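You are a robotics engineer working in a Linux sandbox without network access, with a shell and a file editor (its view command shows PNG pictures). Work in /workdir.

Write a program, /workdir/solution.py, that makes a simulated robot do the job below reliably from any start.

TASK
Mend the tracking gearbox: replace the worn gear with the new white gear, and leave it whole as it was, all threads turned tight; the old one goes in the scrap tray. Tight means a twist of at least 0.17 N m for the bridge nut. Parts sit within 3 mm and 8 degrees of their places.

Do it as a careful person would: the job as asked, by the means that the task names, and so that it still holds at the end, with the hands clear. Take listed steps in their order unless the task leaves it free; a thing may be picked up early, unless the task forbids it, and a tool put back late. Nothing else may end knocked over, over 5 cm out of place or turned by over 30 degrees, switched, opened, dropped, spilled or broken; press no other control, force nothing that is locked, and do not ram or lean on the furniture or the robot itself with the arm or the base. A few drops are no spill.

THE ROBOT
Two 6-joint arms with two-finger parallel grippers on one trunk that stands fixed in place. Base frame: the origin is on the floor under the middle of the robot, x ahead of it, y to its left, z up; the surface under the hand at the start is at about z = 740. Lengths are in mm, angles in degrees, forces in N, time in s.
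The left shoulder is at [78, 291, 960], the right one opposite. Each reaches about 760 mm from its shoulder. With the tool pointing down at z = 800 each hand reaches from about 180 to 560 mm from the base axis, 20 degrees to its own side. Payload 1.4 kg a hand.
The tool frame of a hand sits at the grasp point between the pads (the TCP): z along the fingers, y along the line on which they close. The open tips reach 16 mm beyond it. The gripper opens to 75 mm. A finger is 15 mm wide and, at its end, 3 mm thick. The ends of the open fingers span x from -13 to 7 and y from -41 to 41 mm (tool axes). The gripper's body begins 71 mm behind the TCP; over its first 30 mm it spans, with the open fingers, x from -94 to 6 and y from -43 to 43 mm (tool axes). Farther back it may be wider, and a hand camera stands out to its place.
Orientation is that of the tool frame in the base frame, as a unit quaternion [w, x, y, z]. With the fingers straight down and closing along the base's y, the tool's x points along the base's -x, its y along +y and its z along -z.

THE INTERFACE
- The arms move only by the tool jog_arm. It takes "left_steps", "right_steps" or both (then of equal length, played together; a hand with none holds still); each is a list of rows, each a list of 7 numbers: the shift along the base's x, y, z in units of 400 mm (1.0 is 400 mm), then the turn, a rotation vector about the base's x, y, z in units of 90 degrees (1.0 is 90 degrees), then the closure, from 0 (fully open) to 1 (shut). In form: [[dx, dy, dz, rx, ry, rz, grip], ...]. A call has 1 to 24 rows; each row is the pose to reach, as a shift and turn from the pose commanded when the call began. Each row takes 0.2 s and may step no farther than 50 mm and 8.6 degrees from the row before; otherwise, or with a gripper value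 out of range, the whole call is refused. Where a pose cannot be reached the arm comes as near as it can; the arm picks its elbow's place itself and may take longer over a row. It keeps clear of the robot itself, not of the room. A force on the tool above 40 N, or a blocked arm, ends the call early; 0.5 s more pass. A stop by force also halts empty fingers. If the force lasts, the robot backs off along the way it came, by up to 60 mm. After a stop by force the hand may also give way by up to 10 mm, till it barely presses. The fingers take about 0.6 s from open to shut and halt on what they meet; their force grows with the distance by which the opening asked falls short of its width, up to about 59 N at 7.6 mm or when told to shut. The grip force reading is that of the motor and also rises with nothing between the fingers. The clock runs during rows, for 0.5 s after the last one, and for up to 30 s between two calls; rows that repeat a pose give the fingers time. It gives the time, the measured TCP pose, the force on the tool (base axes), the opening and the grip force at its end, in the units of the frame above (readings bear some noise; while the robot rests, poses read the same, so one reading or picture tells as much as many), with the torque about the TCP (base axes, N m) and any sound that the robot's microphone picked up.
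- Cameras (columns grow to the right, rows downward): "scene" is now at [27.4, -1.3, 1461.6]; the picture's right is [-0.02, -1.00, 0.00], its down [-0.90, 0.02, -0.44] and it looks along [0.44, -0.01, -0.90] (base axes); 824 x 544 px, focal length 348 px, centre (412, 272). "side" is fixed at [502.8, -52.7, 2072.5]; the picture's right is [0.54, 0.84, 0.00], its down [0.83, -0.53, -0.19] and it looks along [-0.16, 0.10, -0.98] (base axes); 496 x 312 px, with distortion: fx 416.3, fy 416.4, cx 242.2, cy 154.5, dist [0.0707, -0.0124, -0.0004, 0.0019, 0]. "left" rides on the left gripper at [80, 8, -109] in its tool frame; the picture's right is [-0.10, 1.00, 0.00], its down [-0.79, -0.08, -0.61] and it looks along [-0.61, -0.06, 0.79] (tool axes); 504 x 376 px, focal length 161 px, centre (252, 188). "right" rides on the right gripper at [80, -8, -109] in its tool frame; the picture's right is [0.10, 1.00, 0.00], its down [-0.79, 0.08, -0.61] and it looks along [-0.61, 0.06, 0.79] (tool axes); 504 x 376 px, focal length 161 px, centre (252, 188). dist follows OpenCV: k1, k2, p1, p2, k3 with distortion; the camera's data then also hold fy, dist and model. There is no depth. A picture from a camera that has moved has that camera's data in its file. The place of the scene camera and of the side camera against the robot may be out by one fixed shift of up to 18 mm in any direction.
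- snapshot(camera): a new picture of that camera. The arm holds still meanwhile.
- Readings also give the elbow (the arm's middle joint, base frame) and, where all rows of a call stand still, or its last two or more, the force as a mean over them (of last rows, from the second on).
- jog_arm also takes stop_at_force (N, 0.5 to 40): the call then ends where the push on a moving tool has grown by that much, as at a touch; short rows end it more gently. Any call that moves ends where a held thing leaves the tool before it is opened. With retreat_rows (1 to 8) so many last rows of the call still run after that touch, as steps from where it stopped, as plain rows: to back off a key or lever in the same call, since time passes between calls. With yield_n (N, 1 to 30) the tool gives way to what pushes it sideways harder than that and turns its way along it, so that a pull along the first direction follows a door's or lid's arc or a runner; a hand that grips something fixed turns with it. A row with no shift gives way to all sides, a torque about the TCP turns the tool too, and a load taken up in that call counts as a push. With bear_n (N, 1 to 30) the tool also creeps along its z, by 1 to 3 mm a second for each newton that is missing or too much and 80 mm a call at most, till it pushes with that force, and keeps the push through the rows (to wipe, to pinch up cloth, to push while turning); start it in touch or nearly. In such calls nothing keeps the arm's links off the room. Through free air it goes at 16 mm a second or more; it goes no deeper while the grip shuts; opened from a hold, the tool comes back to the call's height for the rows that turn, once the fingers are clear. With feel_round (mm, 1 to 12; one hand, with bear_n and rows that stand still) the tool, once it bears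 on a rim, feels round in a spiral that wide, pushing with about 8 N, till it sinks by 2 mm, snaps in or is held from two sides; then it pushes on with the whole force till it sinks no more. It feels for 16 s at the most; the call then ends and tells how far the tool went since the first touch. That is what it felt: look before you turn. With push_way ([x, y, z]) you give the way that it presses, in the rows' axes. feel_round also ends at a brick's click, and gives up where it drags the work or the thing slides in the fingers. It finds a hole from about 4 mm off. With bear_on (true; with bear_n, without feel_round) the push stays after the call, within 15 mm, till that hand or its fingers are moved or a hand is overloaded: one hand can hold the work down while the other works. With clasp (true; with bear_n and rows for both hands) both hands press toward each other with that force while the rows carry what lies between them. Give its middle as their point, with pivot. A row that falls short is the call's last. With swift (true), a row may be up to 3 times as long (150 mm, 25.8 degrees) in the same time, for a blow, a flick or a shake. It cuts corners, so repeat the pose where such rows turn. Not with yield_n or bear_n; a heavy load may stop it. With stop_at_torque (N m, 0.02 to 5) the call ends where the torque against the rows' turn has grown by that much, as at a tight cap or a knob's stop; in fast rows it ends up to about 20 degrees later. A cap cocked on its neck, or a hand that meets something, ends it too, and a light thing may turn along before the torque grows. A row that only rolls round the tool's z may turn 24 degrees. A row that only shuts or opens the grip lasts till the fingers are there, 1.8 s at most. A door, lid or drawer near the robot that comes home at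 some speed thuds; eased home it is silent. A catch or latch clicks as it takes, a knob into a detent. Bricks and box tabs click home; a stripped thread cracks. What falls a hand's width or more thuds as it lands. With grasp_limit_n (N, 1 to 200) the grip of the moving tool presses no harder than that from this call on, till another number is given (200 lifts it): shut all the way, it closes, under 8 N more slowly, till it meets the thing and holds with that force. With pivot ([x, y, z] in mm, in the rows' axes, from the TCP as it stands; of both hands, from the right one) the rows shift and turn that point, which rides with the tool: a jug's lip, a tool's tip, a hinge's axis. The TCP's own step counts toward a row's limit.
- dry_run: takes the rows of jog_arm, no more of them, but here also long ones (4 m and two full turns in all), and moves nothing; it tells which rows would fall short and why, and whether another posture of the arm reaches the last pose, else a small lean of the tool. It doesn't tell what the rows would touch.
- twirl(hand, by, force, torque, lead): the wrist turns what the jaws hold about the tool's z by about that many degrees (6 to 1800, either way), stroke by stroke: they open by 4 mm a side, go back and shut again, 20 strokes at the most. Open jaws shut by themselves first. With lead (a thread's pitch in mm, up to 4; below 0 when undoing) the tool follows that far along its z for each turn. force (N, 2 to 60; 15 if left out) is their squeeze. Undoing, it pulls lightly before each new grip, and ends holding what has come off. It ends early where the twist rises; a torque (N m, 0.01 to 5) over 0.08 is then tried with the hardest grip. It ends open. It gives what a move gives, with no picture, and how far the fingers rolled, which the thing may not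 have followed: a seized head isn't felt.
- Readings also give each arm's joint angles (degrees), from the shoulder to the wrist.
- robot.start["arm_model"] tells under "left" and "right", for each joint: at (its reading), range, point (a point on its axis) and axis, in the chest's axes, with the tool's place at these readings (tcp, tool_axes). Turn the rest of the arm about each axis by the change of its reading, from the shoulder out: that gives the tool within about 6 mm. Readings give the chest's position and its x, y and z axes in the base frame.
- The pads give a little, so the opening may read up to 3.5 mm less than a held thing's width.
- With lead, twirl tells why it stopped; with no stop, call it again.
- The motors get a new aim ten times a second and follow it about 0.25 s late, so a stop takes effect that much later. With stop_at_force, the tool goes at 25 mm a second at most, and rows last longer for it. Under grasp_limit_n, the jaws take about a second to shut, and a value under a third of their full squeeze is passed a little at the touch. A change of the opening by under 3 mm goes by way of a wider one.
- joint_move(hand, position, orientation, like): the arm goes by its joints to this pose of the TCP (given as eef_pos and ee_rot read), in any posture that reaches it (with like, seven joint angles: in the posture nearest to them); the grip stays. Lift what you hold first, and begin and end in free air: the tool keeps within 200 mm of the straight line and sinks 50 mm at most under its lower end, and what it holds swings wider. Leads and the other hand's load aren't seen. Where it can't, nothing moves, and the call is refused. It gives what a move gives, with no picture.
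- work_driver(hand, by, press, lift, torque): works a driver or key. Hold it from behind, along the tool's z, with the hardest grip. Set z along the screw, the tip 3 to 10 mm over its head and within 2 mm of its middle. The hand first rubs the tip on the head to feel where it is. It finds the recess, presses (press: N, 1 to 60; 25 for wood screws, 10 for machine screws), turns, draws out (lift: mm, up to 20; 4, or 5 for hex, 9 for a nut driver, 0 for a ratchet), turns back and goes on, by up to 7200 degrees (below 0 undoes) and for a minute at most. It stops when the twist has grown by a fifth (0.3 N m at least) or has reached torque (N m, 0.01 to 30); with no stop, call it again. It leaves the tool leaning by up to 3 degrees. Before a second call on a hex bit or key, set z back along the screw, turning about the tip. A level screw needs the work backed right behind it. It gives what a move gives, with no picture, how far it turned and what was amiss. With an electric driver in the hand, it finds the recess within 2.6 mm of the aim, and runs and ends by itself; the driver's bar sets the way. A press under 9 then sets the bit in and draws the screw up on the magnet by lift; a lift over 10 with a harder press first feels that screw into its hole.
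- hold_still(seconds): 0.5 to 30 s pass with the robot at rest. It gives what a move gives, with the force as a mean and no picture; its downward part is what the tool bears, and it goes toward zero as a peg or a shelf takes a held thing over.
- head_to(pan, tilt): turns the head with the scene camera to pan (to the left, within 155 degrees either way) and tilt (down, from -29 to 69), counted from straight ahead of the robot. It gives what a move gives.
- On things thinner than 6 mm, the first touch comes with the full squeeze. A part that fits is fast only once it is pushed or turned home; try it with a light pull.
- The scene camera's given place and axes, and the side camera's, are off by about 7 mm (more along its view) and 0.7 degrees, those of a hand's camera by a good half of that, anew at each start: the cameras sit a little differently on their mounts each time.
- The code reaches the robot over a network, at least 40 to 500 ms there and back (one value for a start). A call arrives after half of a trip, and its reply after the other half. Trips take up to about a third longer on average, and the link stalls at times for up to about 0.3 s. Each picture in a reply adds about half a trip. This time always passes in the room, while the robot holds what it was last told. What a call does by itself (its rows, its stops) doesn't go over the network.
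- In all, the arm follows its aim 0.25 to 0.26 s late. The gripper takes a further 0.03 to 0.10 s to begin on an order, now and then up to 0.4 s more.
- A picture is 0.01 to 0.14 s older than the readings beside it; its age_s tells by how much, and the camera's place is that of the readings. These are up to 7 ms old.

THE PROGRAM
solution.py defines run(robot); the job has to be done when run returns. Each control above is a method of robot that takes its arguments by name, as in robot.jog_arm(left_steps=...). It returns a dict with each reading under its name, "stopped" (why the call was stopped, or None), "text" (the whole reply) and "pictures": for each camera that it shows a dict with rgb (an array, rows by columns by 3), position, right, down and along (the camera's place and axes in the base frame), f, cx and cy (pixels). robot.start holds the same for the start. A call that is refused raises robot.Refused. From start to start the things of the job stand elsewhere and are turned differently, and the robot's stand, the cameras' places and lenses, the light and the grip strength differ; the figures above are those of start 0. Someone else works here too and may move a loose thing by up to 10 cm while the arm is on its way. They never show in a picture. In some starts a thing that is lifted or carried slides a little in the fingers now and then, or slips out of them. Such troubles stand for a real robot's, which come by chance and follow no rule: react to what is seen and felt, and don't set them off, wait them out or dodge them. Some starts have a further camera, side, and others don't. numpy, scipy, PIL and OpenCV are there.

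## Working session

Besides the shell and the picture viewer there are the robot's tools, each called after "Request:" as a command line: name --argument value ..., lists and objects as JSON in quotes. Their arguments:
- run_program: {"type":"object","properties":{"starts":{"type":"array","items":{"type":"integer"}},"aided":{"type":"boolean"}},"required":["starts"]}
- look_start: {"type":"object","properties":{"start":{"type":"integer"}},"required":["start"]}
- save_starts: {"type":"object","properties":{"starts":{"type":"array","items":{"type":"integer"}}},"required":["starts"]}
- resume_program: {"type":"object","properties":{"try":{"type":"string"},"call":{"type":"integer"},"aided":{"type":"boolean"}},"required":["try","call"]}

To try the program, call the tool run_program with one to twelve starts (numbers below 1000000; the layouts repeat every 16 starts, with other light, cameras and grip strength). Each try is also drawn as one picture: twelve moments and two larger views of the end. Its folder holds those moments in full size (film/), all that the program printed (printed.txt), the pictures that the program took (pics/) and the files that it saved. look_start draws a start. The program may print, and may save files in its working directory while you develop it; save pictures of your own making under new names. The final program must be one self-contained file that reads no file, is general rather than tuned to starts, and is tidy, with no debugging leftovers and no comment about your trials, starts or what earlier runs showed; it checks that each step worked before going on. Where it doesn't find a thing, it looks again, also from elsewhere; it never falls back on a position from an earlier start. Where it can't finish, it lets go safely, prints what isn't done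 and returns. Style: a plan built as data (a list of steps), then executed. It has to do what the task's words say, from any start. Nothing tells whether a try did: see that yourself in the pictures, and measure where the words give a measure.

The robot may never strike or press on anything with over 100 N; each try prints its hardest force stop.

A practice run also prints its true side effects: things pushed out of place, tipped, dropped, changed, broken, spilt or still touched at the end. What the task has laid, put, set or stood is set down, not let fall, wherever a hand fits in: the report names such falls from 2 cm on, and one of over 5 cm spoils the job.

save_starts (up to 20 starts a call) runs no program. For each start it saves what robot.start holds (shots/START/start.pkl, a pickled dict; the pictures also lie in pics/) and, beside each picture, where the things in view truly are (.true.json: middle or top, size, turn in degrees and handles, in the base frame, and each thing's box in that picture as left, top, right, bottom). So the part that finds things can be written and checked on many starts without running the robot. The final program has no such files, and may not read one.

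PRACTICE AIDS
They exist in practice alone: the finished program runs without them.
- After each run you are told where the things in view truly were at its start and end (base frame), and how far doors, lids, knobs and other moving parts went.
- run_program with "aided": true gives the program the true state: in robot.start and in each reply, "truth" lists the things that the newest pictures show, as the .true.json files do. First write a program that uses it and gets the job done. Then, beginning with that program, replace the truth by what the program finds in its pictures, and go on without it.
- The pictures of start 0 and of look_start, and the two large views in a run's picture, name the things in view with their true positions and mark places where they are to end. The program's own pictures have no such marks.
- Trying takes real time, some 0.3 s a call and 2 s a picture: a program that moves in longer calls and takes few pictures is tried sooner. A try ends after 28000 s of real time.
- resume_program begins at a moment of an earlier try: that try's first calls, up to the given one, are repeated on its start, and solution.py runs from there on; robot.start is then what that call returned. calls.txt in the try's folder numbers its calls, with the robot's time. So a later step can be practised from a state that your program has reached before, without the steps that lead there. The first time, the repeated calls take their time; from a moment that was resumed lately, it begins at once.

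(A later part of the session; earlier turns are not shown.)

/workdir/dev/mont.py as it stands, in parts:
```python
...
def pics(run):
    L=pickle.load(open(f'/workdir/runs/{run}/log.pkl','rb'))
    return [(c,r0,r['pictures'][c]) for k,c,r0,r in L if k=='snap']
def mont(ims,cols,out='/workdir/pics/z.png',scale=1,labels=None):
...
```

Request:
run_program --starts '[100,101,102,103,104,105,106,107,108,109,110,111]'

```text
start 100: the program ran to its end; ended at 1469 s after 721 calls; force stops 0; side effects: none; picture: runs/021_start100/film.png
truly, at the start (base frame, mm): white gear middle [354.0, 167.0, 758.0], turned 148.0 degrees; blue gear middle [475.0, 97.0, 800.0], turned -86.0 degrees; orange gear middle [475.0, 59.0, 809.0], turned -86.0 degrees; bridge plate middle [475.0, 110.0, 823.0], turned -90.0 degrees; bridge nut middle [475.0, 215.0, 833.0], turned -90.0 degrees; bridge nut middle [475.0, 5.0, 833.0], turned -90.0 degrees; worn gear middle [475.0, 134.0, 791.0], turned -86.0 degrees; scrap tray top [530.0, -120.0, 753.0], turned -90.0 degrees; gearbox chassis middle [475.0, 110.0, 794.0], turned -90.0 degrees; gearbox board middle [505.0, 110.0, 749.0], turned -90.0 degrees; scrap tray middle [530.0, -120.0, 761.0], turned -90.0 degrees
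truly, at the end (base frame, mm): white gear middle [476.0, 134.0, 791.0], turned 150.0 degrees; blue gear middle [475.0, 97.0, 800.0], turned -84.0 degrees; orange gear middle [475.0, 60.0, 809.0], turned -87.0 degrees; bridge plate middle [475.0, 111.0, 823.0], turned -91.0 degrees; bridge nut middle [477.0, 215.0, 833.0], turned -130.0 degrees; bridge nut middle [474.0, 5.0, 833.0], turned -106.0 degrees; worn gear middle [532.0, -121.0, 762.0], turned -91.0 degrees; scrap tray top [530.0, -120.0, 753.0], turned -90.0 degrees; gearbox chassis middle [475.0, 110.0, 794.0], turned -91.0 degrees; gearbox board middle [505.0, 110.0, 749.0], turned -90.0 degrees; scrap tray middle [530.0, -120.0, 761.0], turned -90.0 degrees
The gearbox is mended.

start 101: the program ran to its end; ended at 1141 s after 700 calls; force stops 0; side effects: none; picture: runs/021_start101/film.png
truly, at the start (base frame, mm): white gear middle [470.0, -38.0, 758.0], turned -60.0 degrees; blue gear middle [375.0, -54.0, 800.0], turned -86.0 degrees; orange gear middle [375.0, -91.0, 809.0], turned -86.0 degrees; bridge plate middle [375.0, -40.0, 823.0], turned -90.0 degrees; bridge nut middle [375.0, 65.0, 833.0], turned -90.0 degrees; bridge nut middle [375.0, -145.0, 833.0], turned -90.0 degrees; worn gear middle [375.0, -16.0, 791.0], turned -86.0 degrees; scrap tray top [308.0, -295.0, 753.0], turned 87.0 degrees; scrap tray middle [308.0, -295.0, 761.0], turned 87.0 degrees; gearbox chassis middle [375.0, -40.0, 794.0], turned -90.0 degrees; gearbox board middle [405.0, -40.0, 749.0], turned -90.0 degrees; gearbox leaflet middle [695.0, -47.0, 873.0], turned -93.0 degrees; yellow lead middle [563.0, -498.0, 743.0]
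truly, at the end (base frame, mm): white gear middle [376.0, -16.0, 791.0], turned -50.0 degrees; blue gear middle [376.0, -53.0, 800.0], turned -85.0 degrees; orange gear middle [376.0, -91.0, 809.0], turned -86.0 degrees; bridge plate middle [376.0, -41.0, 823.0], turned -90.0 degrees; bridge nut middle [376.0, 65.0, 833.0], turned -82.0 degrees; bridge nut middle [376.0, -145.0, 833.0], turned 45.0 degrees; worn gear middle [306.0, -295.0, 762.0], turned -128.0 degrees; scrap tray top [308.0, -295.0, 753.0], turned 87.0 degrees; scrap tray middle [308.0, -295.0, 761.0], turned 87.0 degrees; gearbox chassis middle [376.0, -40.0, 794.0], turned -90.0 degrees; gearbox board middle [405.0, -40.0, 749.0], turned -90.0 degrees; yellow lead middle [563.0, -498.0, 743.0]
The gearbox is mended.

start 102: the program ran to its end; ended at 1334 s after 734 calls; force stops 0; side effects: none; picture: runs/021_start102/film.png
truly, at the start (base frame, mm): white gear middle [346.0, -140.0, 758.0], turned -106.0 degrees; blue gear middle [425.0, 96.0, 800.0], turned -86.0 degrees; orange gear middle [425.0, 59.0, 809.0], turned -86.0 degrees; bridge plate middle [425.0, 110.0, 823.0], turned -90.0 degrees; bridge nut middle [425.0, 215.0, 833.0], turned -90.0 degrees; bridge nut middle [425.0, 5.0, 833.0], turned -90.0 degrees; worn gear middle [425.0, 134.0, 791.0], turned -86.0 degrees; scrap tray top [461.0, -84.0, 753.0], turned 176.0 degrees; gearbox chassis middle [425.0, 110.0, 794.0], turned -90.0 degrees; gearbox board middle [455.0, 110.0, 749.0], turned -90.0 degrees; scrap tray middle [461.0, -84.0, 761.0], turned 176.0 degrees
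truly, at the end (base frame, mm): white gear middle [430.0, 133.0, 791.0], turned -111.0 degrees; blue gear middle [432.0, 95.0, 800.0], turned -81.0 degrees; orange gear middle [433.0, 58.0, 809.0], turned -86.0 degrees; bridge plate middle [431.0, 109.0, 823.0], turned -88.0 degrees; bridge nut middle [427.0, 214.0, 833.0], turned -120.0 degrees; bridge nut middle [435.0, 4.0, 833.0], turned 12.0 degrees; worn gear middle [461.0, -84.0, 762.0], turned -101.0 degrees; scrap tray top [461.0, -84.0, 753.0], turned 176.0 degrees; gearbox chassis middle [431.0, 109.0, 794.0], turned -88.0 degrees; scrap tray middle [461.0, -84.0, 761.0], turned 176.0 degrees; gearbox board middle [455.0, 110.0, 749.0], turned -90.0 degrees; yellow lead middle [613.0, -348.0, 743.0]
The gearbox is mended.

start 103: the program ran to its end; ended at 1464 s after 739 calls; force stops 0; side effects: none; picture: runs/021_start103/film.png
truly, at the start (base frame, mm): white gear middle [300.0, -59.0, 758.0], turned 24.0 degrees; blue gear middle [425.0, 146.0, 800.0], turned -86.0 degrees; orange gear middle [425.0, 109.0, 809.0], turned -86.0 degrees; bridge plate middle [425.0, 160.0, 823.0], turned -90.0 degrees; bridge nut middle [425.0, 265.0, 833.0], turned -90.0 degrees; bridge nut middle [425.0, 55.0, 833.0], turned -90.0 degrees; worn gear middle [425.0, 184.0, 791.0], turned -86.0 degrees; scrap tray top [480.0, -70.0, 753.0], turned -90.0 degrees; gearbox chassis middle [425.0, 160.0, 794.0], turned -90.0 degrees; gearbox board middle [455.0, 160.0, 749.0], turned -90.0 degrees; scrap tray middle [480.0, -70.0, 761.0], turned -90.0 degrees; gearbox leaflet middle [738.0, 163.0, 873.0], turned -93.0 degrees
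truly, at the end (base frame, mm): white gear middle [427.0, 183.0, 791.0], turned 63.0 degrees; blue gear middle [426.0, 146.0, 800.0], turned -83.0 degrees; orange gear middle [426.0, 109.0, 809.0], turned -86.0 degrees; bridge plate middle [426.0, 159.0, 823.0], turned -90.0 degrees; bridge nut middle [426.0, 265.0, 833.0], turned -118.0 degrees; bridge nut middle [426.0, 55.0, 833.0], turned -82.0 degrees; worn gear middle [482.0, -72.0, 762.0], turned -110.0 degrees; scrap tray top [481.0, -70.0, 753.0], turned -90.0 degrees; gearbox chassis middle [426.0, 160.0, 794.0], turned -90.0 degrees; gearbox board middle [456.0, 160.0, 749.0], turned -90.0 degrees; scrap tray middle [481.0, -70.0, 761.0], turned -90.0 degrees; yellow lead middle [613.0, -298.0, 743.0]; red lead middle [613.0, -423.0, 743.0]
The gearbox is mended.

start 104: the program ran to its end; ended at 1326 s after 843 calls; force stops 0; side effects: none; picture: runs/021_start104/film.png
truly, at the start (base frame, mm): white gear middle [247.0, 8.0, 758.0], turned 121.0 degrees; blue gear middle [375.0, 146.0, 800.0], turned -86.0 degrees; orange gear middle [375.0, 109.0, 809.0], turned -86.0 degrees; bridge plate middle [375.0, 160.0, 823.0], turned -90.0 degrees; bridge nut middle [375.0, 265.0, 833.0], turned -90.0 degrees; bridge nut middle [375.0, 55.0, 833.0], turned -90.0 degrees; worn gear middle [375.0, 184.0, 791.0], turned -86.0 degrees; scrap tray top [430.0, -70.0, 753.0], turned -90.0 degrees; scrap tray middle [430.0, -70.0, 761.0], turned -90.0 degrees; gearbox chassis middle [375.0, 160.0, 794.0], turned -90.0 degrees; gearbox board middle [405.0, 160.0, 749.0], turned -90.0 degrees
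truly, at the end (base frame, mm): white gear middle [376.0, 183.0, 791.0], turned 160.0 degrees; blue gear middle [376.0, 146.0, 800.0], turned -85.0 degrees; orange gear middle [376.0, 109.0, 809.0], turned -86.0 degrees; bridge plate middle [376.0, 160.0, 823.0], turned -90.0 degrees; bridge nut middle [376.0, 265.0, 833.0], turned -119.0 degrees; bridge nut middle [376.0, 55.0, 833.0], turned -87.0 degrees; worn gear middle [430.0, -70.0, 762.0], turned -110.0 degrees; scrap tray top [430.0, -70.0, 753.0], turned -90.0 degrees; gearbox chassis middle [376.0, 160.0, 794.0], turned -90.0 degrees; gearbox board middle [405.0, 160.0, 749.0], turned -90.0 degrees; scrap tray middle [430.0, -70.0, 761.0], turned -90.0 degrees; yellow lead middle [563.0, -298.0, 743.0]; red lead middle [563.0, -423.0, 743.0]
The gearbox is mended.

start 105: the program ran to its end; ended at 1265 s after 707 calls; force stops 0; side effects: none; picture: runs/021_start105/film.png
truly, at the start (base frame, mm): white gear middle [306.0, -43.0, 758.0], turned 109.0 degrees; blue gear middle [425.0, 47.0, 800.0], turned -86.0 degrees; orange gear middle [425.0, 9.0, 809.0], turned -86.0 degrees; bridge plate middle [425.0, 60.0, 823.0], turned -90.0 degrees; bridge nut middle [425.0, 165.0, 833.0], turned -90.0 degrees; bridge nut middle [425.0, -45.0, 833.0], turned -90.0 degrees; worn gear middle [425.0, 84.0, 791.0], turned -86.0 degrees; scrap tray top [480.0, -170.0, 753.0], turned -90.0 degrees; gearbox chassis middle [425.0, 60.0, 794.0], turned -90.0 degrees; scrap tray middle [480.0, -170.0, 761.0], turned -90.0 degrees; gearbox board middle [455.0, 60.0, 749.0], turned -90.0 degrees
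truly, at the end (base frame, mm): white gear middle [428.0, 84.0, 791.0], turned 149.0 degrees; blue gear middle [428.0, 46.0, 800.0], turned -84.0 degrees; orange gear middle [429.0, 9.0, 809.0], turned -84.0 degrees; bridge plate middle [428.0, 60.0, 823.0], turned -89.0 degrees; bridge nut middle [427.0, 165.0, 833.0], turned -99.0 degrees; bridge nut middle [429.0, -45.0, 833.0], turned 17.0 degrees; worn gear middle [481.0, -170.0, 762.0], turned -83.0 degrees; scrap tray top [481.0, -170.0, 753.0], turned -90.0 degrees; scrap tray middle [481.0, -170.0, 761.0], turned -90.0 degrees; gearbox chassis middle [428.0, 60.0, 794.0], turned -90.0 degrees; gearbox board middle [455.0, 60.0, 749.0], turned -90.0 degrees; yellow lead middle [613.0, -398.0, 743.0]
The gearbox is mended.

start 106: the program ran to its end; ended at 1610 s after 845 calls; force stops 0; side effects: none; picture: runs/021_start106/film.png
truly, at the start (base frame, mm): white gear middle [369.0, 103.0, 758.0], turned 28.0 degrees; blue gear middle [475.0, -3.0, 800.0], turned -86.0 degrees; orange gear middle [475.0, -41.0, 809.0], turned -86.0 degrees; bridge plate middle [475.0, 10.0, 823.0], turned -90.0 degrees; bridge nut middle [475.0, 115.0, 833.0], turned -90.0 degrees; bridge nut middle [475.0, -95.0, 833.0], turned -90.0 degrees; worn gear middle [475.0, 34.0, 791.0], turned -86.0 degrees; scrap tray top [530.0, -220.0, 753.0], turned -90.0 degrees; gearbox chassis middle [475.0, 10.0, 794.0], turned -90.0 degrees; scrap tray middle [530.0, -220.0, 761.0], turned -90.0 degrees; gearbox board middle [505.0, 10.0, 749.0], turned -90.0 degrees
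truly, at the end (base frame, mm): white gear middle [478.0, 34.0, 791.0], turned 26.0 degrees; blue gear middle [478.0, -3.0, 800.0], turned -88.0 degrees; orange gear middle [478.0, -41.0, 809.0], turned -78.0 degrees; bridge plate middle [477.0, 10.0, 823.0], turned -90.0 degrees; bridge nut middle [477.0, 115.0, 833.0], turned -101.0 degrees; bridge nut middle [478.0, -95.0, 833.0], turned 27.0 degrees; worn gear middle [527.0, -220.0, 762.0], turned -82.0 degrees; scrap tray top [530.0, -220.0, 753.0], turned -90.0 degrees; scrap tray middle [530.0, -220.0, 761.0], turned -90.0 degrees; gearbox chassis middle [477.0, 10.0, 794.0], turned -90.0 degrees
The gearbox is mended.

start 107: the program ran to its end; ended at 1355 s after 619 calls; force stops 0; side effects: none; picture: runs/021_start107/film.png
truly, at the start (base frame, mm): white gear middle [392.0, -71.0, 757.0], turned -90.0 degrees; blue gear middle [525.0, 47.0, 800.0], turned -86.0 degrees; orange gear middle [525.0, 9.0, 809.0], turned -86.0 degrees; bridge plate middle [525.0, 60.0, 823.0], turned -90.0 degrees; bridge nut middle [525.0, 165.0, 833.0], turned -90.0 degrees; bridge nut middle [525.0, -45.0, 833.0], turned -90.0 degrees; worn gear middle [525.0, 84.0, 791.0], turned -86.0 degrees; scrap tray top [545.0, -153.0, 753.0], turned 148.0 degrees; gearbox chassis middle [525.0, 60.0, 794.0], turned -90.0 degrees; scrap tray middle [545.0, -153.0, 761.0], turned 148.0 degrees; gearbox board middle [555.0, 60.0, 749.0], turned -90.0 degrees
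truly, at the end (base frame, mm): white gear middle [392.0, -71.0, 757.0], turned -90.0 degrees; blue gear middle [503.0, 239.0, 758.0], turned -66.0 degrees; orange gear middle [432.0, 319.0, 758.0], turned -51.0 degrees; bridge plate middle [416.0, 103.0, 752.0], turned -91.0 degrees; bridge nut middle [452.0, 261.0, 756.0], turned -3.0 degrees; bridge nut middle [419.0, -140.0, 756.0], turned -50.0 degrees; worn gear middle [527.0, 85.0, 791.0], turned -84.0 degrees; scrap tray top [545.0, -153.0, 753.0], turned 148.0 degrees; scrap tray middle [545.0, -153.0, 761.0], turned 148.0 degrees; gearbox chassis middle [527.0, 60.0, 794.0], turned -90.0 degrees; gearbox board middle [555.0, 60.0, 749.0], turned -90.0 degrees
Could not put the worn gear in the scrap tray: the worn gear is not between the fingers.
Not done: put the worn gear in the scrap tray; fit the white gear; put the blue gear back; put the orange gear back; put the plate back; put the left nut on; screw the left nut tight; put the right nut on; screw the right nut tight; see that the worn gear is still in the tray; take the hands clear.

start 108: the program ran to its end; ended at 1333 s after 1117 calls; force stops 0; side effects: none; picture: runs/021_start108/film.png
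truly, at the start (base frame, mm): white gear middle [242.0, -35.0, 757.0], turned 159.0 degrees; blue gear middle [375.0, -3.0, 800.0], turned -86.0 degrees; orange gear middle [375.0, -41.0, 809.0], turned -86.0 degrees; bridge plate middle [375.0, 10.0, 823.0], turned -90.0 degrees; bridge nut middle [375.0, 115.0, 833.0], turned -90.0 degrees; bridge nut middle [375.0, -95.0, 833.0], turned -90.0 degrees; worn gear middle [375.0, 34.0, 791.0], turned -86.0 degrees; scrap tray top [320.0, -253.0, 753.0], turned -158.0 degrees; gearbox chassis middle [375.0, 10.0, 794.0], turned -90.0 degrees; scrap tray middle [320.0, -253.0, 761.0], turned -158.0 degrees; gearbox board middle [405.0, 10.0, 749.0], turned -90.0 degrees; gearbox leaflet middle [691.0, -14.0, 873.0], turned -93.0 degrees
truly, at the end (base frame, mm): white gear middle [377.0, 34.0, 791.0], turned -148.0 degrees; blue gear middle [377.0, -4.0, 800.0], turned -89.0 degrees; orange gear middle [376.0, -41.0, 809.0], turned -88.0 degrees; bridge plate middle [377.0, 9.0, 823.0], turned -91.0 degrees; bridge nut middle [378.0, 115.0, 833.0], turned -94.0 degrees; bridge nut middle [376.0, -95.0, 833.0], turned 28.0 degrees; worn gear middle [320.0, -253.0, 762.0], turned -124.0 degrees; scrap tray top [321.0, -253.0, 753.0], turned -158.0 degrees; scrap tray middle [321.0, -253.0, 761.0], turned -158.0 degrees; gearbox chassis middle [377.0, 10.0, 794.0], turned -91.0 degrees; gearbox board middle [405.0, 10.0, 749.0], turned -90.0 degrees; yellow lead middle [563.0, -448.0, 743.0]
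The gearbox is mended.

start 109: the program ran to its end; ended at 1472 s after 812 calls; force stops 0; side effects: none; picture: runs/021_start109/film.png
truly, at the start (base frame, mm): white gear middle [289.0, -34.0, 756.0], turned -99.0 degrees; blue gear middle [425.0, 46.0, 800.0], turned -86.0 degrees; orange gear middle [425.0, 9.0, 809.0], turned -86.0 degrees; bridge plate middle [425.0, 60.0, 823.0], turned -90.0 degrees; bridge nut middle [425.0, 165.0, 833.0], turned -90.0 degrees; bridge nut middle [425.0, -45.0, 833.0], turned -90.0 degrees; worn gear middle [425.0, 84.0, 791.0], turned -86.0 degrees; scrap tray top [434.0, -178.0, 753.0], turned 23.0 degrees; gearbox chassis middle [425.0, 60.0, 794.0], turned -90.0 degrees; gearbox board middle [455.0, 60.0, 749.0], turned -90.0 degrees; scrap tray middle [434.0, -178.0, 761.0], turned 23.0 degrees
truly, at the end (base frame, mm): white gear middle [427.0, 84.0, 791.0], turned -118.0 degrees; blue gear middle [427.0, 47.0, 800.0], turned -91.0 degrees; orange gear middle [427.0, 9.0, 809.0], turned -85.0 degrees; bridge plate middle [427.0, 60.0, 823.0], turned -90.0 degrees; bridge nut middle [426.0, 165.0, 833.0], turned -103.0 degrees; bridge nut middle [427.0, -45.0, 833.0], turned 13.0 degrees; worn gear middle [433.0, -177.0, 762.0], turned -114.0 degrees; scrap tray top [434.0, -178.0, 753.0], turned 23.0 degrees; scrap tray middle [434.0, -178.0, 761.0], turned 23.0 degrees; gearbox chassis middle [427.0, 60.0, 794.0], turned -90.0 degrees; gearbox board middle [455.0, 60.0, 749.0], turned -90.0 degrees; yellow lead middle [613.0, -398.0, 743.0]
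The gearbox is mended.

start 110: the program ran to its end; ended at 1260 s after 732 calls; force stops 0; side effects: none; picture: runs/021_start110/film.png
truly, at the start (base frame, mm): white gear middle [333.0, 252.0, 758.0], turned 174.0 degrees; blue gear middle [425.0, 96.0, 800.0], turned -86.0 degrees; orange gear middle [425.0, 59.0, 809.0], turned -86.0 degrees; bridge plate middle [425.0, 110.0, 823.0], turned -90.0 degrees; bridge nut middle [425.0, 215.0, 833.0], turned -90.0 degrees; bridge nut middle [425.0, 5.0, 833.0], turned -90.0 degrees; worn gear middle [425.0, 134.0, 791.0], turned -86.0 degrees; scrap tray top [399.0, -126.0, 753.0], turned 79.0 degrees; gearbox chassis middle [425.0, 110.0, 794.0], turned -90.0 degrees; gearbox board middle [455.0, 110.0, 749.0], turned -90.0 degrees; scrap tray middle [399.0, -126.0, 761.0], turned 79.0 degrees; yellow lead middle [613.0, -348.0, 743.0]; red lead middle [613.0, -473.0, 743.0]
truly, at the end (base frame, mm): white gear middle [428.0, 134.0, 791.0], turned 160.0 degrees; blue gear middle [429.0, 96.0, 800.0], turned -87.0 degrees; orange gear middle [429.0, 59.0, 809.0], turned -85.0 degrees; bridge plate middle [429.0, 109.0, 823.0], turned -89.0 degrees; bridge nut middle [427.0, 215.0, 833.0], turned -117.0 degrees; bridge nut middle [430.0, 5.0, 833.0], turned -9.0 degrees; worn gear middle [403.0, -126.0, 762.0], turned -112.0 degrees; scrap tray top [400.0, -126.0, 753.0], turned 79.0 degrees; scrap tray middle [400.0, -126.0, 761.0], turned 79.0 degrees; gearbox chassis middle [428.0, 110.0, 794.0], turned -89.0 degrees; gearbox board middle [456.0, 110.0, 749.0], turned -90.0 degrees; yellow lead middle [613.0, -348.0, 743.0]; red lead middle [613.0, -473.0, 743.0]
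The gearbox is mended.

start 111: the program ran to its end; ended at 1414 s after 801 calls; force stops 0; side effects: none; picture: runs/021_start111/film.png
truly, at the start (base frame, mm): white gear middle [320.0, -20.0, 758.0], turned 135.0 degrees; blue gear middle [425.0, -4.0, 800.0], turned -86.0 degrees; orange gear middle [425.0, -41.0, 809.0], turned -86.0 degrees; bridge plate middle [425.0, 10.0, 823.0], turned -90.0 degrees; bridge nut middle [425.0, 115.0, 833.0], turned -90.0 degrees; bridge nut middle [425.0, -95.0, 833.0], turned -90.0 degrees; worn gear middle [425.0, 34.0, 791.0], turned -86.0 degrees; scrap tray top [398.0, -214.0, 753.0], turned 157.0 degrees; gearbox chassis middle [425.0, 10.0, 794.0], turned -90.0 degrees; scrap tray middle [398.0, -214.0, 761.0], turned 157.0 degrees; gearbox board middle [455.0, 10.0, 749.0], turned -90.0 degrees
truly, at the end (base frame, mm): white gear middle [428.0, 34.0, 791.0], turned 157.0 degrees; blue gear middle [428.0, -4.0, 800.0], turned -85.0 degrees; orange gear middle [428.0, -41.0, 809.0], turned -87.0 degrees; bridge plate middle [428.0, 9.0, 823.0], turned -89.0 degrees; bridge nut middle [427.0, 114.0, 833.0], turned -97.0 degrees; bridge nut middle [429.0, -96.0, 833.0], turned 0.0 degrees; worn gear middle [399.0, -214.0, 762.0], turned -131.0 degrees; scrap tray top [398.0, -214.0, 753.0], turned 157.0 degrees; scrap tray middle [398.0, -214.0, 761.0], turned 157.0 degrees; gearbox chassis middle [428.0, 9.0, 794.0], turned -89.0 degrees; gearbox board middle [455.0, 10.0, 749.0], turned -90.0 degrees
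The gearbox is mended.
```

```bash
cd /workdir; ls runs/021_start107 | head; ls runs/021_start107/pics | tail -70 | tr '\n' ' '; wc -l runs/021_start107/calls.txt; sed -n '470,620p' runs/021_start107/calls.txt | cut -c1-150
```

```text
calls.txt
film
film.png
pics
printed.txt
solution.py
421_scene.json 421_scene.png 424_left.json 424_left.png 427_left.json 427_left.png 433_left.json 433_left.png 441_right.json 441_right.png 451_right.json 451_right.png 464_scene.json 464_scene.png 468_left.json 468_left.png 472_left.json 472_left.png 477_left.json 477_left.png 484_right.json 484_right.png 490_right.json 490_right.png 503_scene.json 503_scene.png 507_left.json 507_left.png 511_left.json 511_left.png 516_left.json 516_left.png 530_left.json 530_left.png 533_left.json 533_left.png 540_left.json 540_left.png 553_scene.json 553_scene.png 557_right.json 557_right.png 560_right.json 560_right.png 569_right.json 569_right.png 578_right.json 578_right.png 600_scene.json 600_scene.png 603_right.json 603_right.png 613_right.json 613_right.png 622_right.json 622_right.png 628_right.json 628_right.png 637_scene.json 637_scene.png 640_left.json 640_left.png 643_left.json 643_left.png 649_left.json 649_left.png 657_right.json 657_right.png 660_right.json 660_right.png 619 runs/021_start107/calls.txt
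470 1073.4 s hold_still
471 1075.7 s jog_arm
472 1077.0 s hold_still
473 1079.3 s jog_arm
474 1080.7 s hold_still
475 1083.0 s jog_arm
476 1084.4 s hold_still
477 1084.8 s snapshot
478 1087.4 s jog_arm
479 1088.8 s hold_still
480 1089.1 s snapshot
481 1091.7 s jog_arm
482 1093.0 s hold_still
483 1095.4 s jog_arm
484 1096.7 s hold_still
485 1099.0 s jog_arm
486 1100.4 s hold_still
487 1100.8 s snapshot
488 1103.3 s jog_arm
489 1104.7 s hold_still
490 1107.0 s jog_arm
491 1108.3 s hold_still
492 1109.8 s jog_arm
493 1112.5 s jog_arm
494 1113.8 s hold_still
495 1115.3 s jog_arm
496 1116.7 s hold_still
497 1119.8 s jog_arm
498 1121.2 s hold_still
499 1121.6 s snapshot
500 1129.3 s jog_arm
501 1130.6 s hold_still
502 1132.0 s hold_still
503 1132.4 s snapshot
504 1134.4 s jog_arm
505 1135.8 s hold_still
506 1136.3 s snapshot
507 1138.8 s jog_arm
508 1140.2 s hold_still
509 1142.5 s jog_arm
510 1143.8 s hold_still
511 1146.5 s jog_arm
512 1147.8 s hold_still
513 1150.1 s jog_arm
514 1151.5 s hold_still
515 1151.9 s snapshot
516 1154.5 s jog_arm
517 1155.9 s hold_still
518 1158.2 s jog_arm
519 1159.5 s hold_still
520 1161.8 s jog_arm
521 1163.2 s hold_still
522 1165.5 s jog_arm
523 1166.9 s hold_still
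524 1167.3 s snapshot
525 1169.9 s jog_arm
526 1171.2 s hold_still
527 1172.6 s hold_still
528 1174.9 s jog_arm
529 1176.3 s hold_still
530 1178.5 s jog_arm
531 1180.0 s hold_still
532 1181.3 s hold_still
533 1183.6 s jog_arm
534 1185.0 s hold_still
535 1187.4 s jog_arm
536 1188.8 s hold_still
537 1190.2 s jog_arm
538 1192.9 s jog_arm
539 1194.3 s hold_still
540 1195.9 s jog_arm
541 1197.2 s hold_still
542 1198.7 s hold_still
543 1203.0 s jog_arm
544 1204.3 s hold_still
545 1204.7 s snapshot
546 1212.1 s jog_arm
547 1213.5 s hold_still
548 1213.9 s snapshot
549 1215.8 s jog_arm
550 1217.2 s hold_still
551 1219.5 s jog_arm
552 1220.8 s hold_still
553 1223.1 s jog_arm
554 1224.5 s hold_still
555 1226.8 s jog_arm
556 1228.2 s hold_still
557 1229.6 s hold_still
558 1229.9 s snapshot
559 1232.5 s jog_arm
560 1233.8 s hold_still
561 1236.2 s jog_arm
562 1237.5 s hold_still
563 1239.8 s jog_arm
564 1241.2 s hold_still
565 1243.5 s jog_arm
566 1244.9 s hold_still
567 1245.3 s snapshot
568 1248.1 s jog_arm
569 1249.5 s hold_still
570 1251.9 s jog_arm
571 1253.3 s hold_still
572 1254.7 s hold_still
573 1255.1 s snapshot
574 1256.8 s jog_arm
575 1259.5 s jog_arm
576 1260.9 s hold_still
577 1262.2 s jog_arm
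578 1263.6 s hold_still
579 1267.9 s jog_arm
580 1269.2 s hold_still
581 1269.6 s snapshot
582 1273.6 s jog_arm
583 1275.0 s hold_still
584 1275.3 s snapshot
585 1279.7 s jog_arm
586 1281.1 s hold_still
587 1281.4 s snapshot
588 1285.8 s jog_arm
589 1287.2 s hold_still
590 1291.1 s jog_arm
591 1292.5 s hold_still
592 1293.9 s hold_still
593 1294.2 s snapshot
594 1300.1 s jog_arm
595 1301.4 s hold_still
596 1304.6 s jog_arm
597 1305.9 s hold_still
598 1310.8 s jog_arm
599 1312.2 s hold_still
600 1313.6 s hold_still
601 1314.0 s snapshot
602 1316.1 s jog_arm
603 1317.5 s hold_still
604 1317.9 s snapshot
605 1319.4 s jog_arm
606 1321.1 s jog_arm
607 1326.8 s jog_arm
608 1328.3 s jog_arm
609 1330.2 s jog_arm
610 1336.0 s jog_arm
611 1337.3 s jog_arm
612 1339.2 s jog_arm
613 1343.1 s jog_arm
614 1344.8 s jog_arm
615 1346.3 s jog_arm
616 1348.0 s jog_arm
617 1349.3 s hold_still
618 1353.6 s jog_arm
619 1355.0 s hold_still
```

View /workdir/runs/021_start107/film.png

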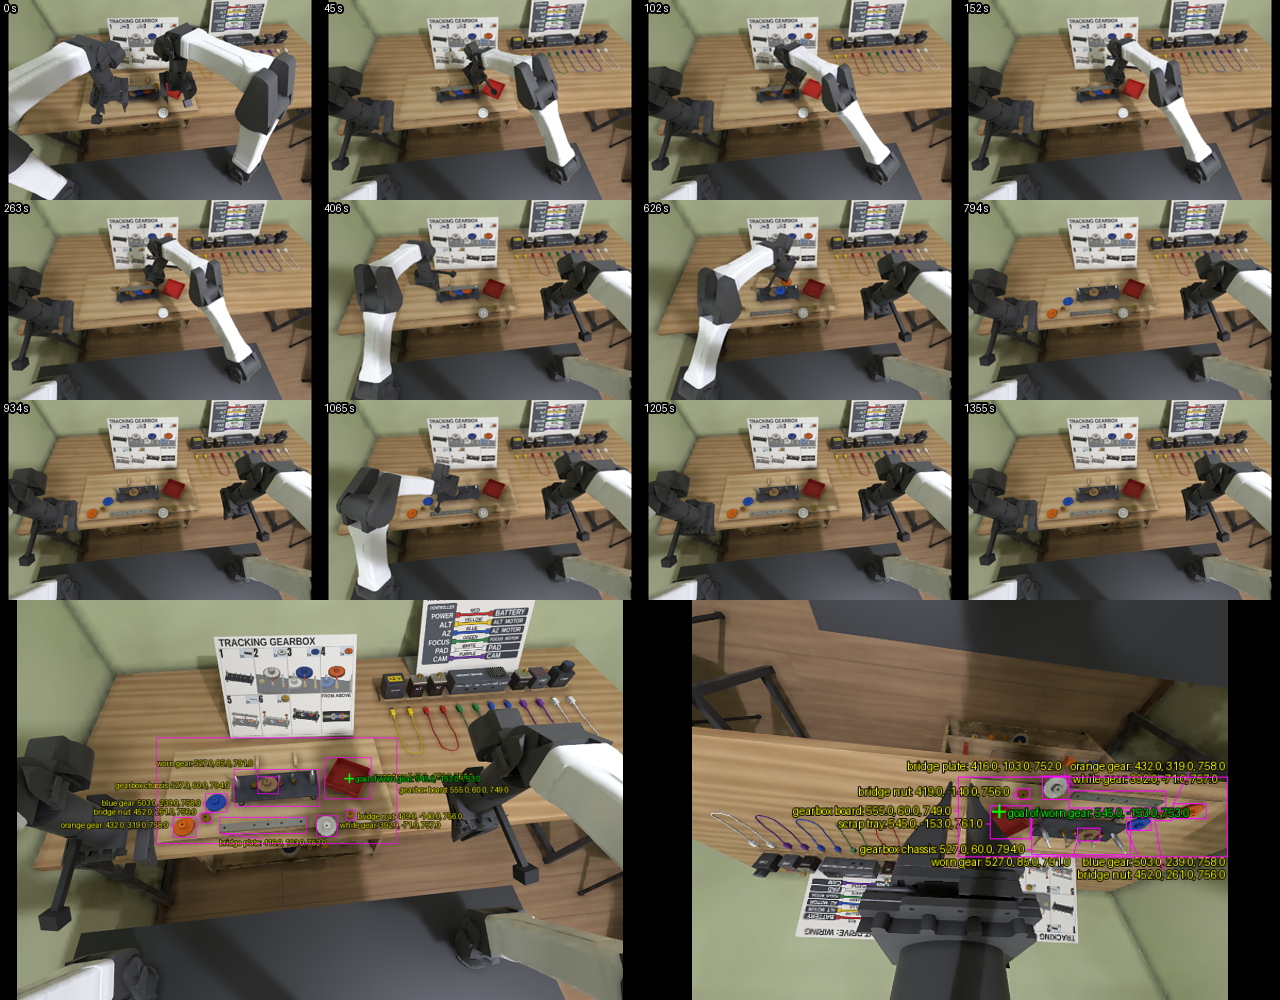

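```bash
cd /workdir/dev; ls ../runs/021_start107/pics | grep png | tr '\n' ' '; echo; cat lib.py | head -40; sed -n '330,470p' ../runs/021_start107/calls.txt | grep -v hold_still | awk '{printf "%s:%s:%s ", $1,$2,substr($4,1,4)}'
```

```text
000_left.png 000_right.png 000_scene.png 000_side.png 007_scene.png 012_right.png 016_right.png 020_right.png 024_right.png 032_right.png 037_right.png 041_right.png 047_right.png 054_right.png 060_right.png 066_right.png 072_right.png 078_right.png 083_right.png 088_right.png 093_right.png 098_right.png 103_right.png 108_right.png 113_right.png 118_right.png 123_right.png 128_right.png 136_right.png 142_right.png 148_right.png 153_left.png 157_left.png 160_left.png 163_left.png 167_left.png 170_left.png 173_left.png 178_left.png 182_left.png 187_left.png 191_left.png 196_left.png 200_left.png 205_left.png 210_left.png 216_left.png 220_left.png 226_left.png 232_left.png 236_left.png 242_left.png 246_left.png 258_left.png 271_left.png 275_left.png 282_left.png 286_left.png 294_left.png 305_left.png 308_left.png 314_left.png 317_left.png 328_left.png 335_left.png 338_left.png 344_left.png 350_right.png 358_right.png 375_scene.png 379_left.png 383_left.png 390_left.png 400_right.png 404_right.png 421_scene.png 424_left.png 427_left.png 433_left.png 441_right.png 451_right.png 464_scene.png 468_left.png 472_left.png 477_left.png 484_right.png 490_right.png 503_scene.png 507_left.png 511_left.png 516_left.png 530_left.png 533_left.png 540_left.png 553_scene.png 557_right.png 560_right.png 569_right.png 578_right.png 600_scene.png 603_right.png 613_right.png 622_right.png 628_right.png 637_scene.png 640_left.png 643_left.png 649_left.png 657_right.png 660_right.png 
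import glob,os,pickle,json,sys,time
_d=os.path.dirname(os.path.abspath(__file__))
exec(compile(''.join(open(f).read() for f in sorted(glob.glob(_d+'/src/[a-y]_*.py'))),'src','exec'))
Bench.say=Hand.say=lambda *a: None
from mont import mont,scat
np.set_printoptions(precision=2,suppress=True,linewidth=180)
def start(s): return pickle.load(open(f'/workdir/shots/{s}/start.pkl','rb'))
def truth(s):
    T={}
    for f in glob.glob(f'/workdir/shots/{s}/pics/*.true.json'):
        for t in json.load(open(f))['things']:
            if 'centre' in t: T[t['name']]=t
    return T
331:761.5:snap 332:766.3:jog_ 335:769.3:snap 336:774.1:jog_ 339:780.5:jog_ 342:783.6:snap 343:788.6:jog_ 345:793.1:jog_ 348:800.8:jog_ 351:803.9:snap 352:806.0:jog_ 355:809.1:snap 356:810.6:jog_ 357:812.5:jog_ 358:818.4:jog_ 359:819.9:jog_ 360:825.6:jog_ 361:827.1:jog_ 362:828.6:jog_ 363:830.1:jog_ 364:832.8:jog_ 366:835.2:jog_ 369:842.4:jog_ 371:844.1:snap 372:848.3:jog_ 374:850.1:snap 375:853.9:jog_ 377:855.7:snap 378:860.1:jog_ 381:866.5:jog_ 383:868.3:snap 384:874.4:jog_ 386:878.9:jog_ 388:885.2:jog_ 391:888.4:snap 392:890.5:jog_ 394:894.2:jog_ 396:897.9:jog_ 398:901.6:jog_ 400:903.3:snap 401:904.8:jog_ 402:906.6:jog_ 403:912.4:jog_ 404:913.9:jog_ 405:919.6:jog_ 406:921.3:jog_ 407:922.8:jog_ 408:924.3:jog_ 409:927.0:jog_ 411:932.6:jog_ 413:934.3:snap 414:938.3:jog_ 417:941.4:snap 418:945.1:jog_ 421:948.1:snap 422:952.6:jog_ 424:957.7:jog_ 426:959.4:snap 427:964.8:jog_ 429:969.2:jog_ 431:975.6:jog_ 433:977.3:snap 434:979.5:jog_ 436:983.1:jog_ 438:984.8:snap 439:986.4:jog_ 440:988.1:jog_ 441:993.8:jog_ 442:995.1:jog_ 443:996.6:jog_ 444:998.9:jog_ 446:1001.3:jog_ 448:1007.0:jog_ 451:1010.1:snap 452:1014.2:jog_ 455:1017.3:snap 456:1021.9:jog_ 459:1025.1:snap 460:1057.3:jog_ 462:1060.6:jog_ 464:1062.3:snap 465:1064.6:jog_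 467:1068.3:jog_ 469:1072.0:jog_ 
```

```bash
cd /workdir/dev; cat > pm.py <<'E'
# pm.py RUN cols scale pics... : montage of a run's own pictures
import sys,glob
from PIL import Image
from mont import mont
run,c,s=sys.argv[1],int(sys.argv[2]),float(sys.argv[3]); ns=[int(x) for x in sys.argv[4:] if not x.startswith('c')]
crop=[tuple(map(int,x[1:].split(','))) for x in sys.argv[4:] if x.startswith('c')]
ims=[Image.open(glob.glob(f'/workdir/runs/{run}/pics/{n:03d}_*.png')[0]).convert('RGB') for n in ns]
ims=[im.crop(crop[0]) if crop else im for im in ims]
mont([im.resize((int(im.width*s),int(im.height*s)),Image.BICUBIC) for im in ims],c,labels=ns)
E
python3 pm.py 021_start107 4 2 350 358 404 451 490 533 628 660 c150,90,360,280
```

```text
(no output)
```

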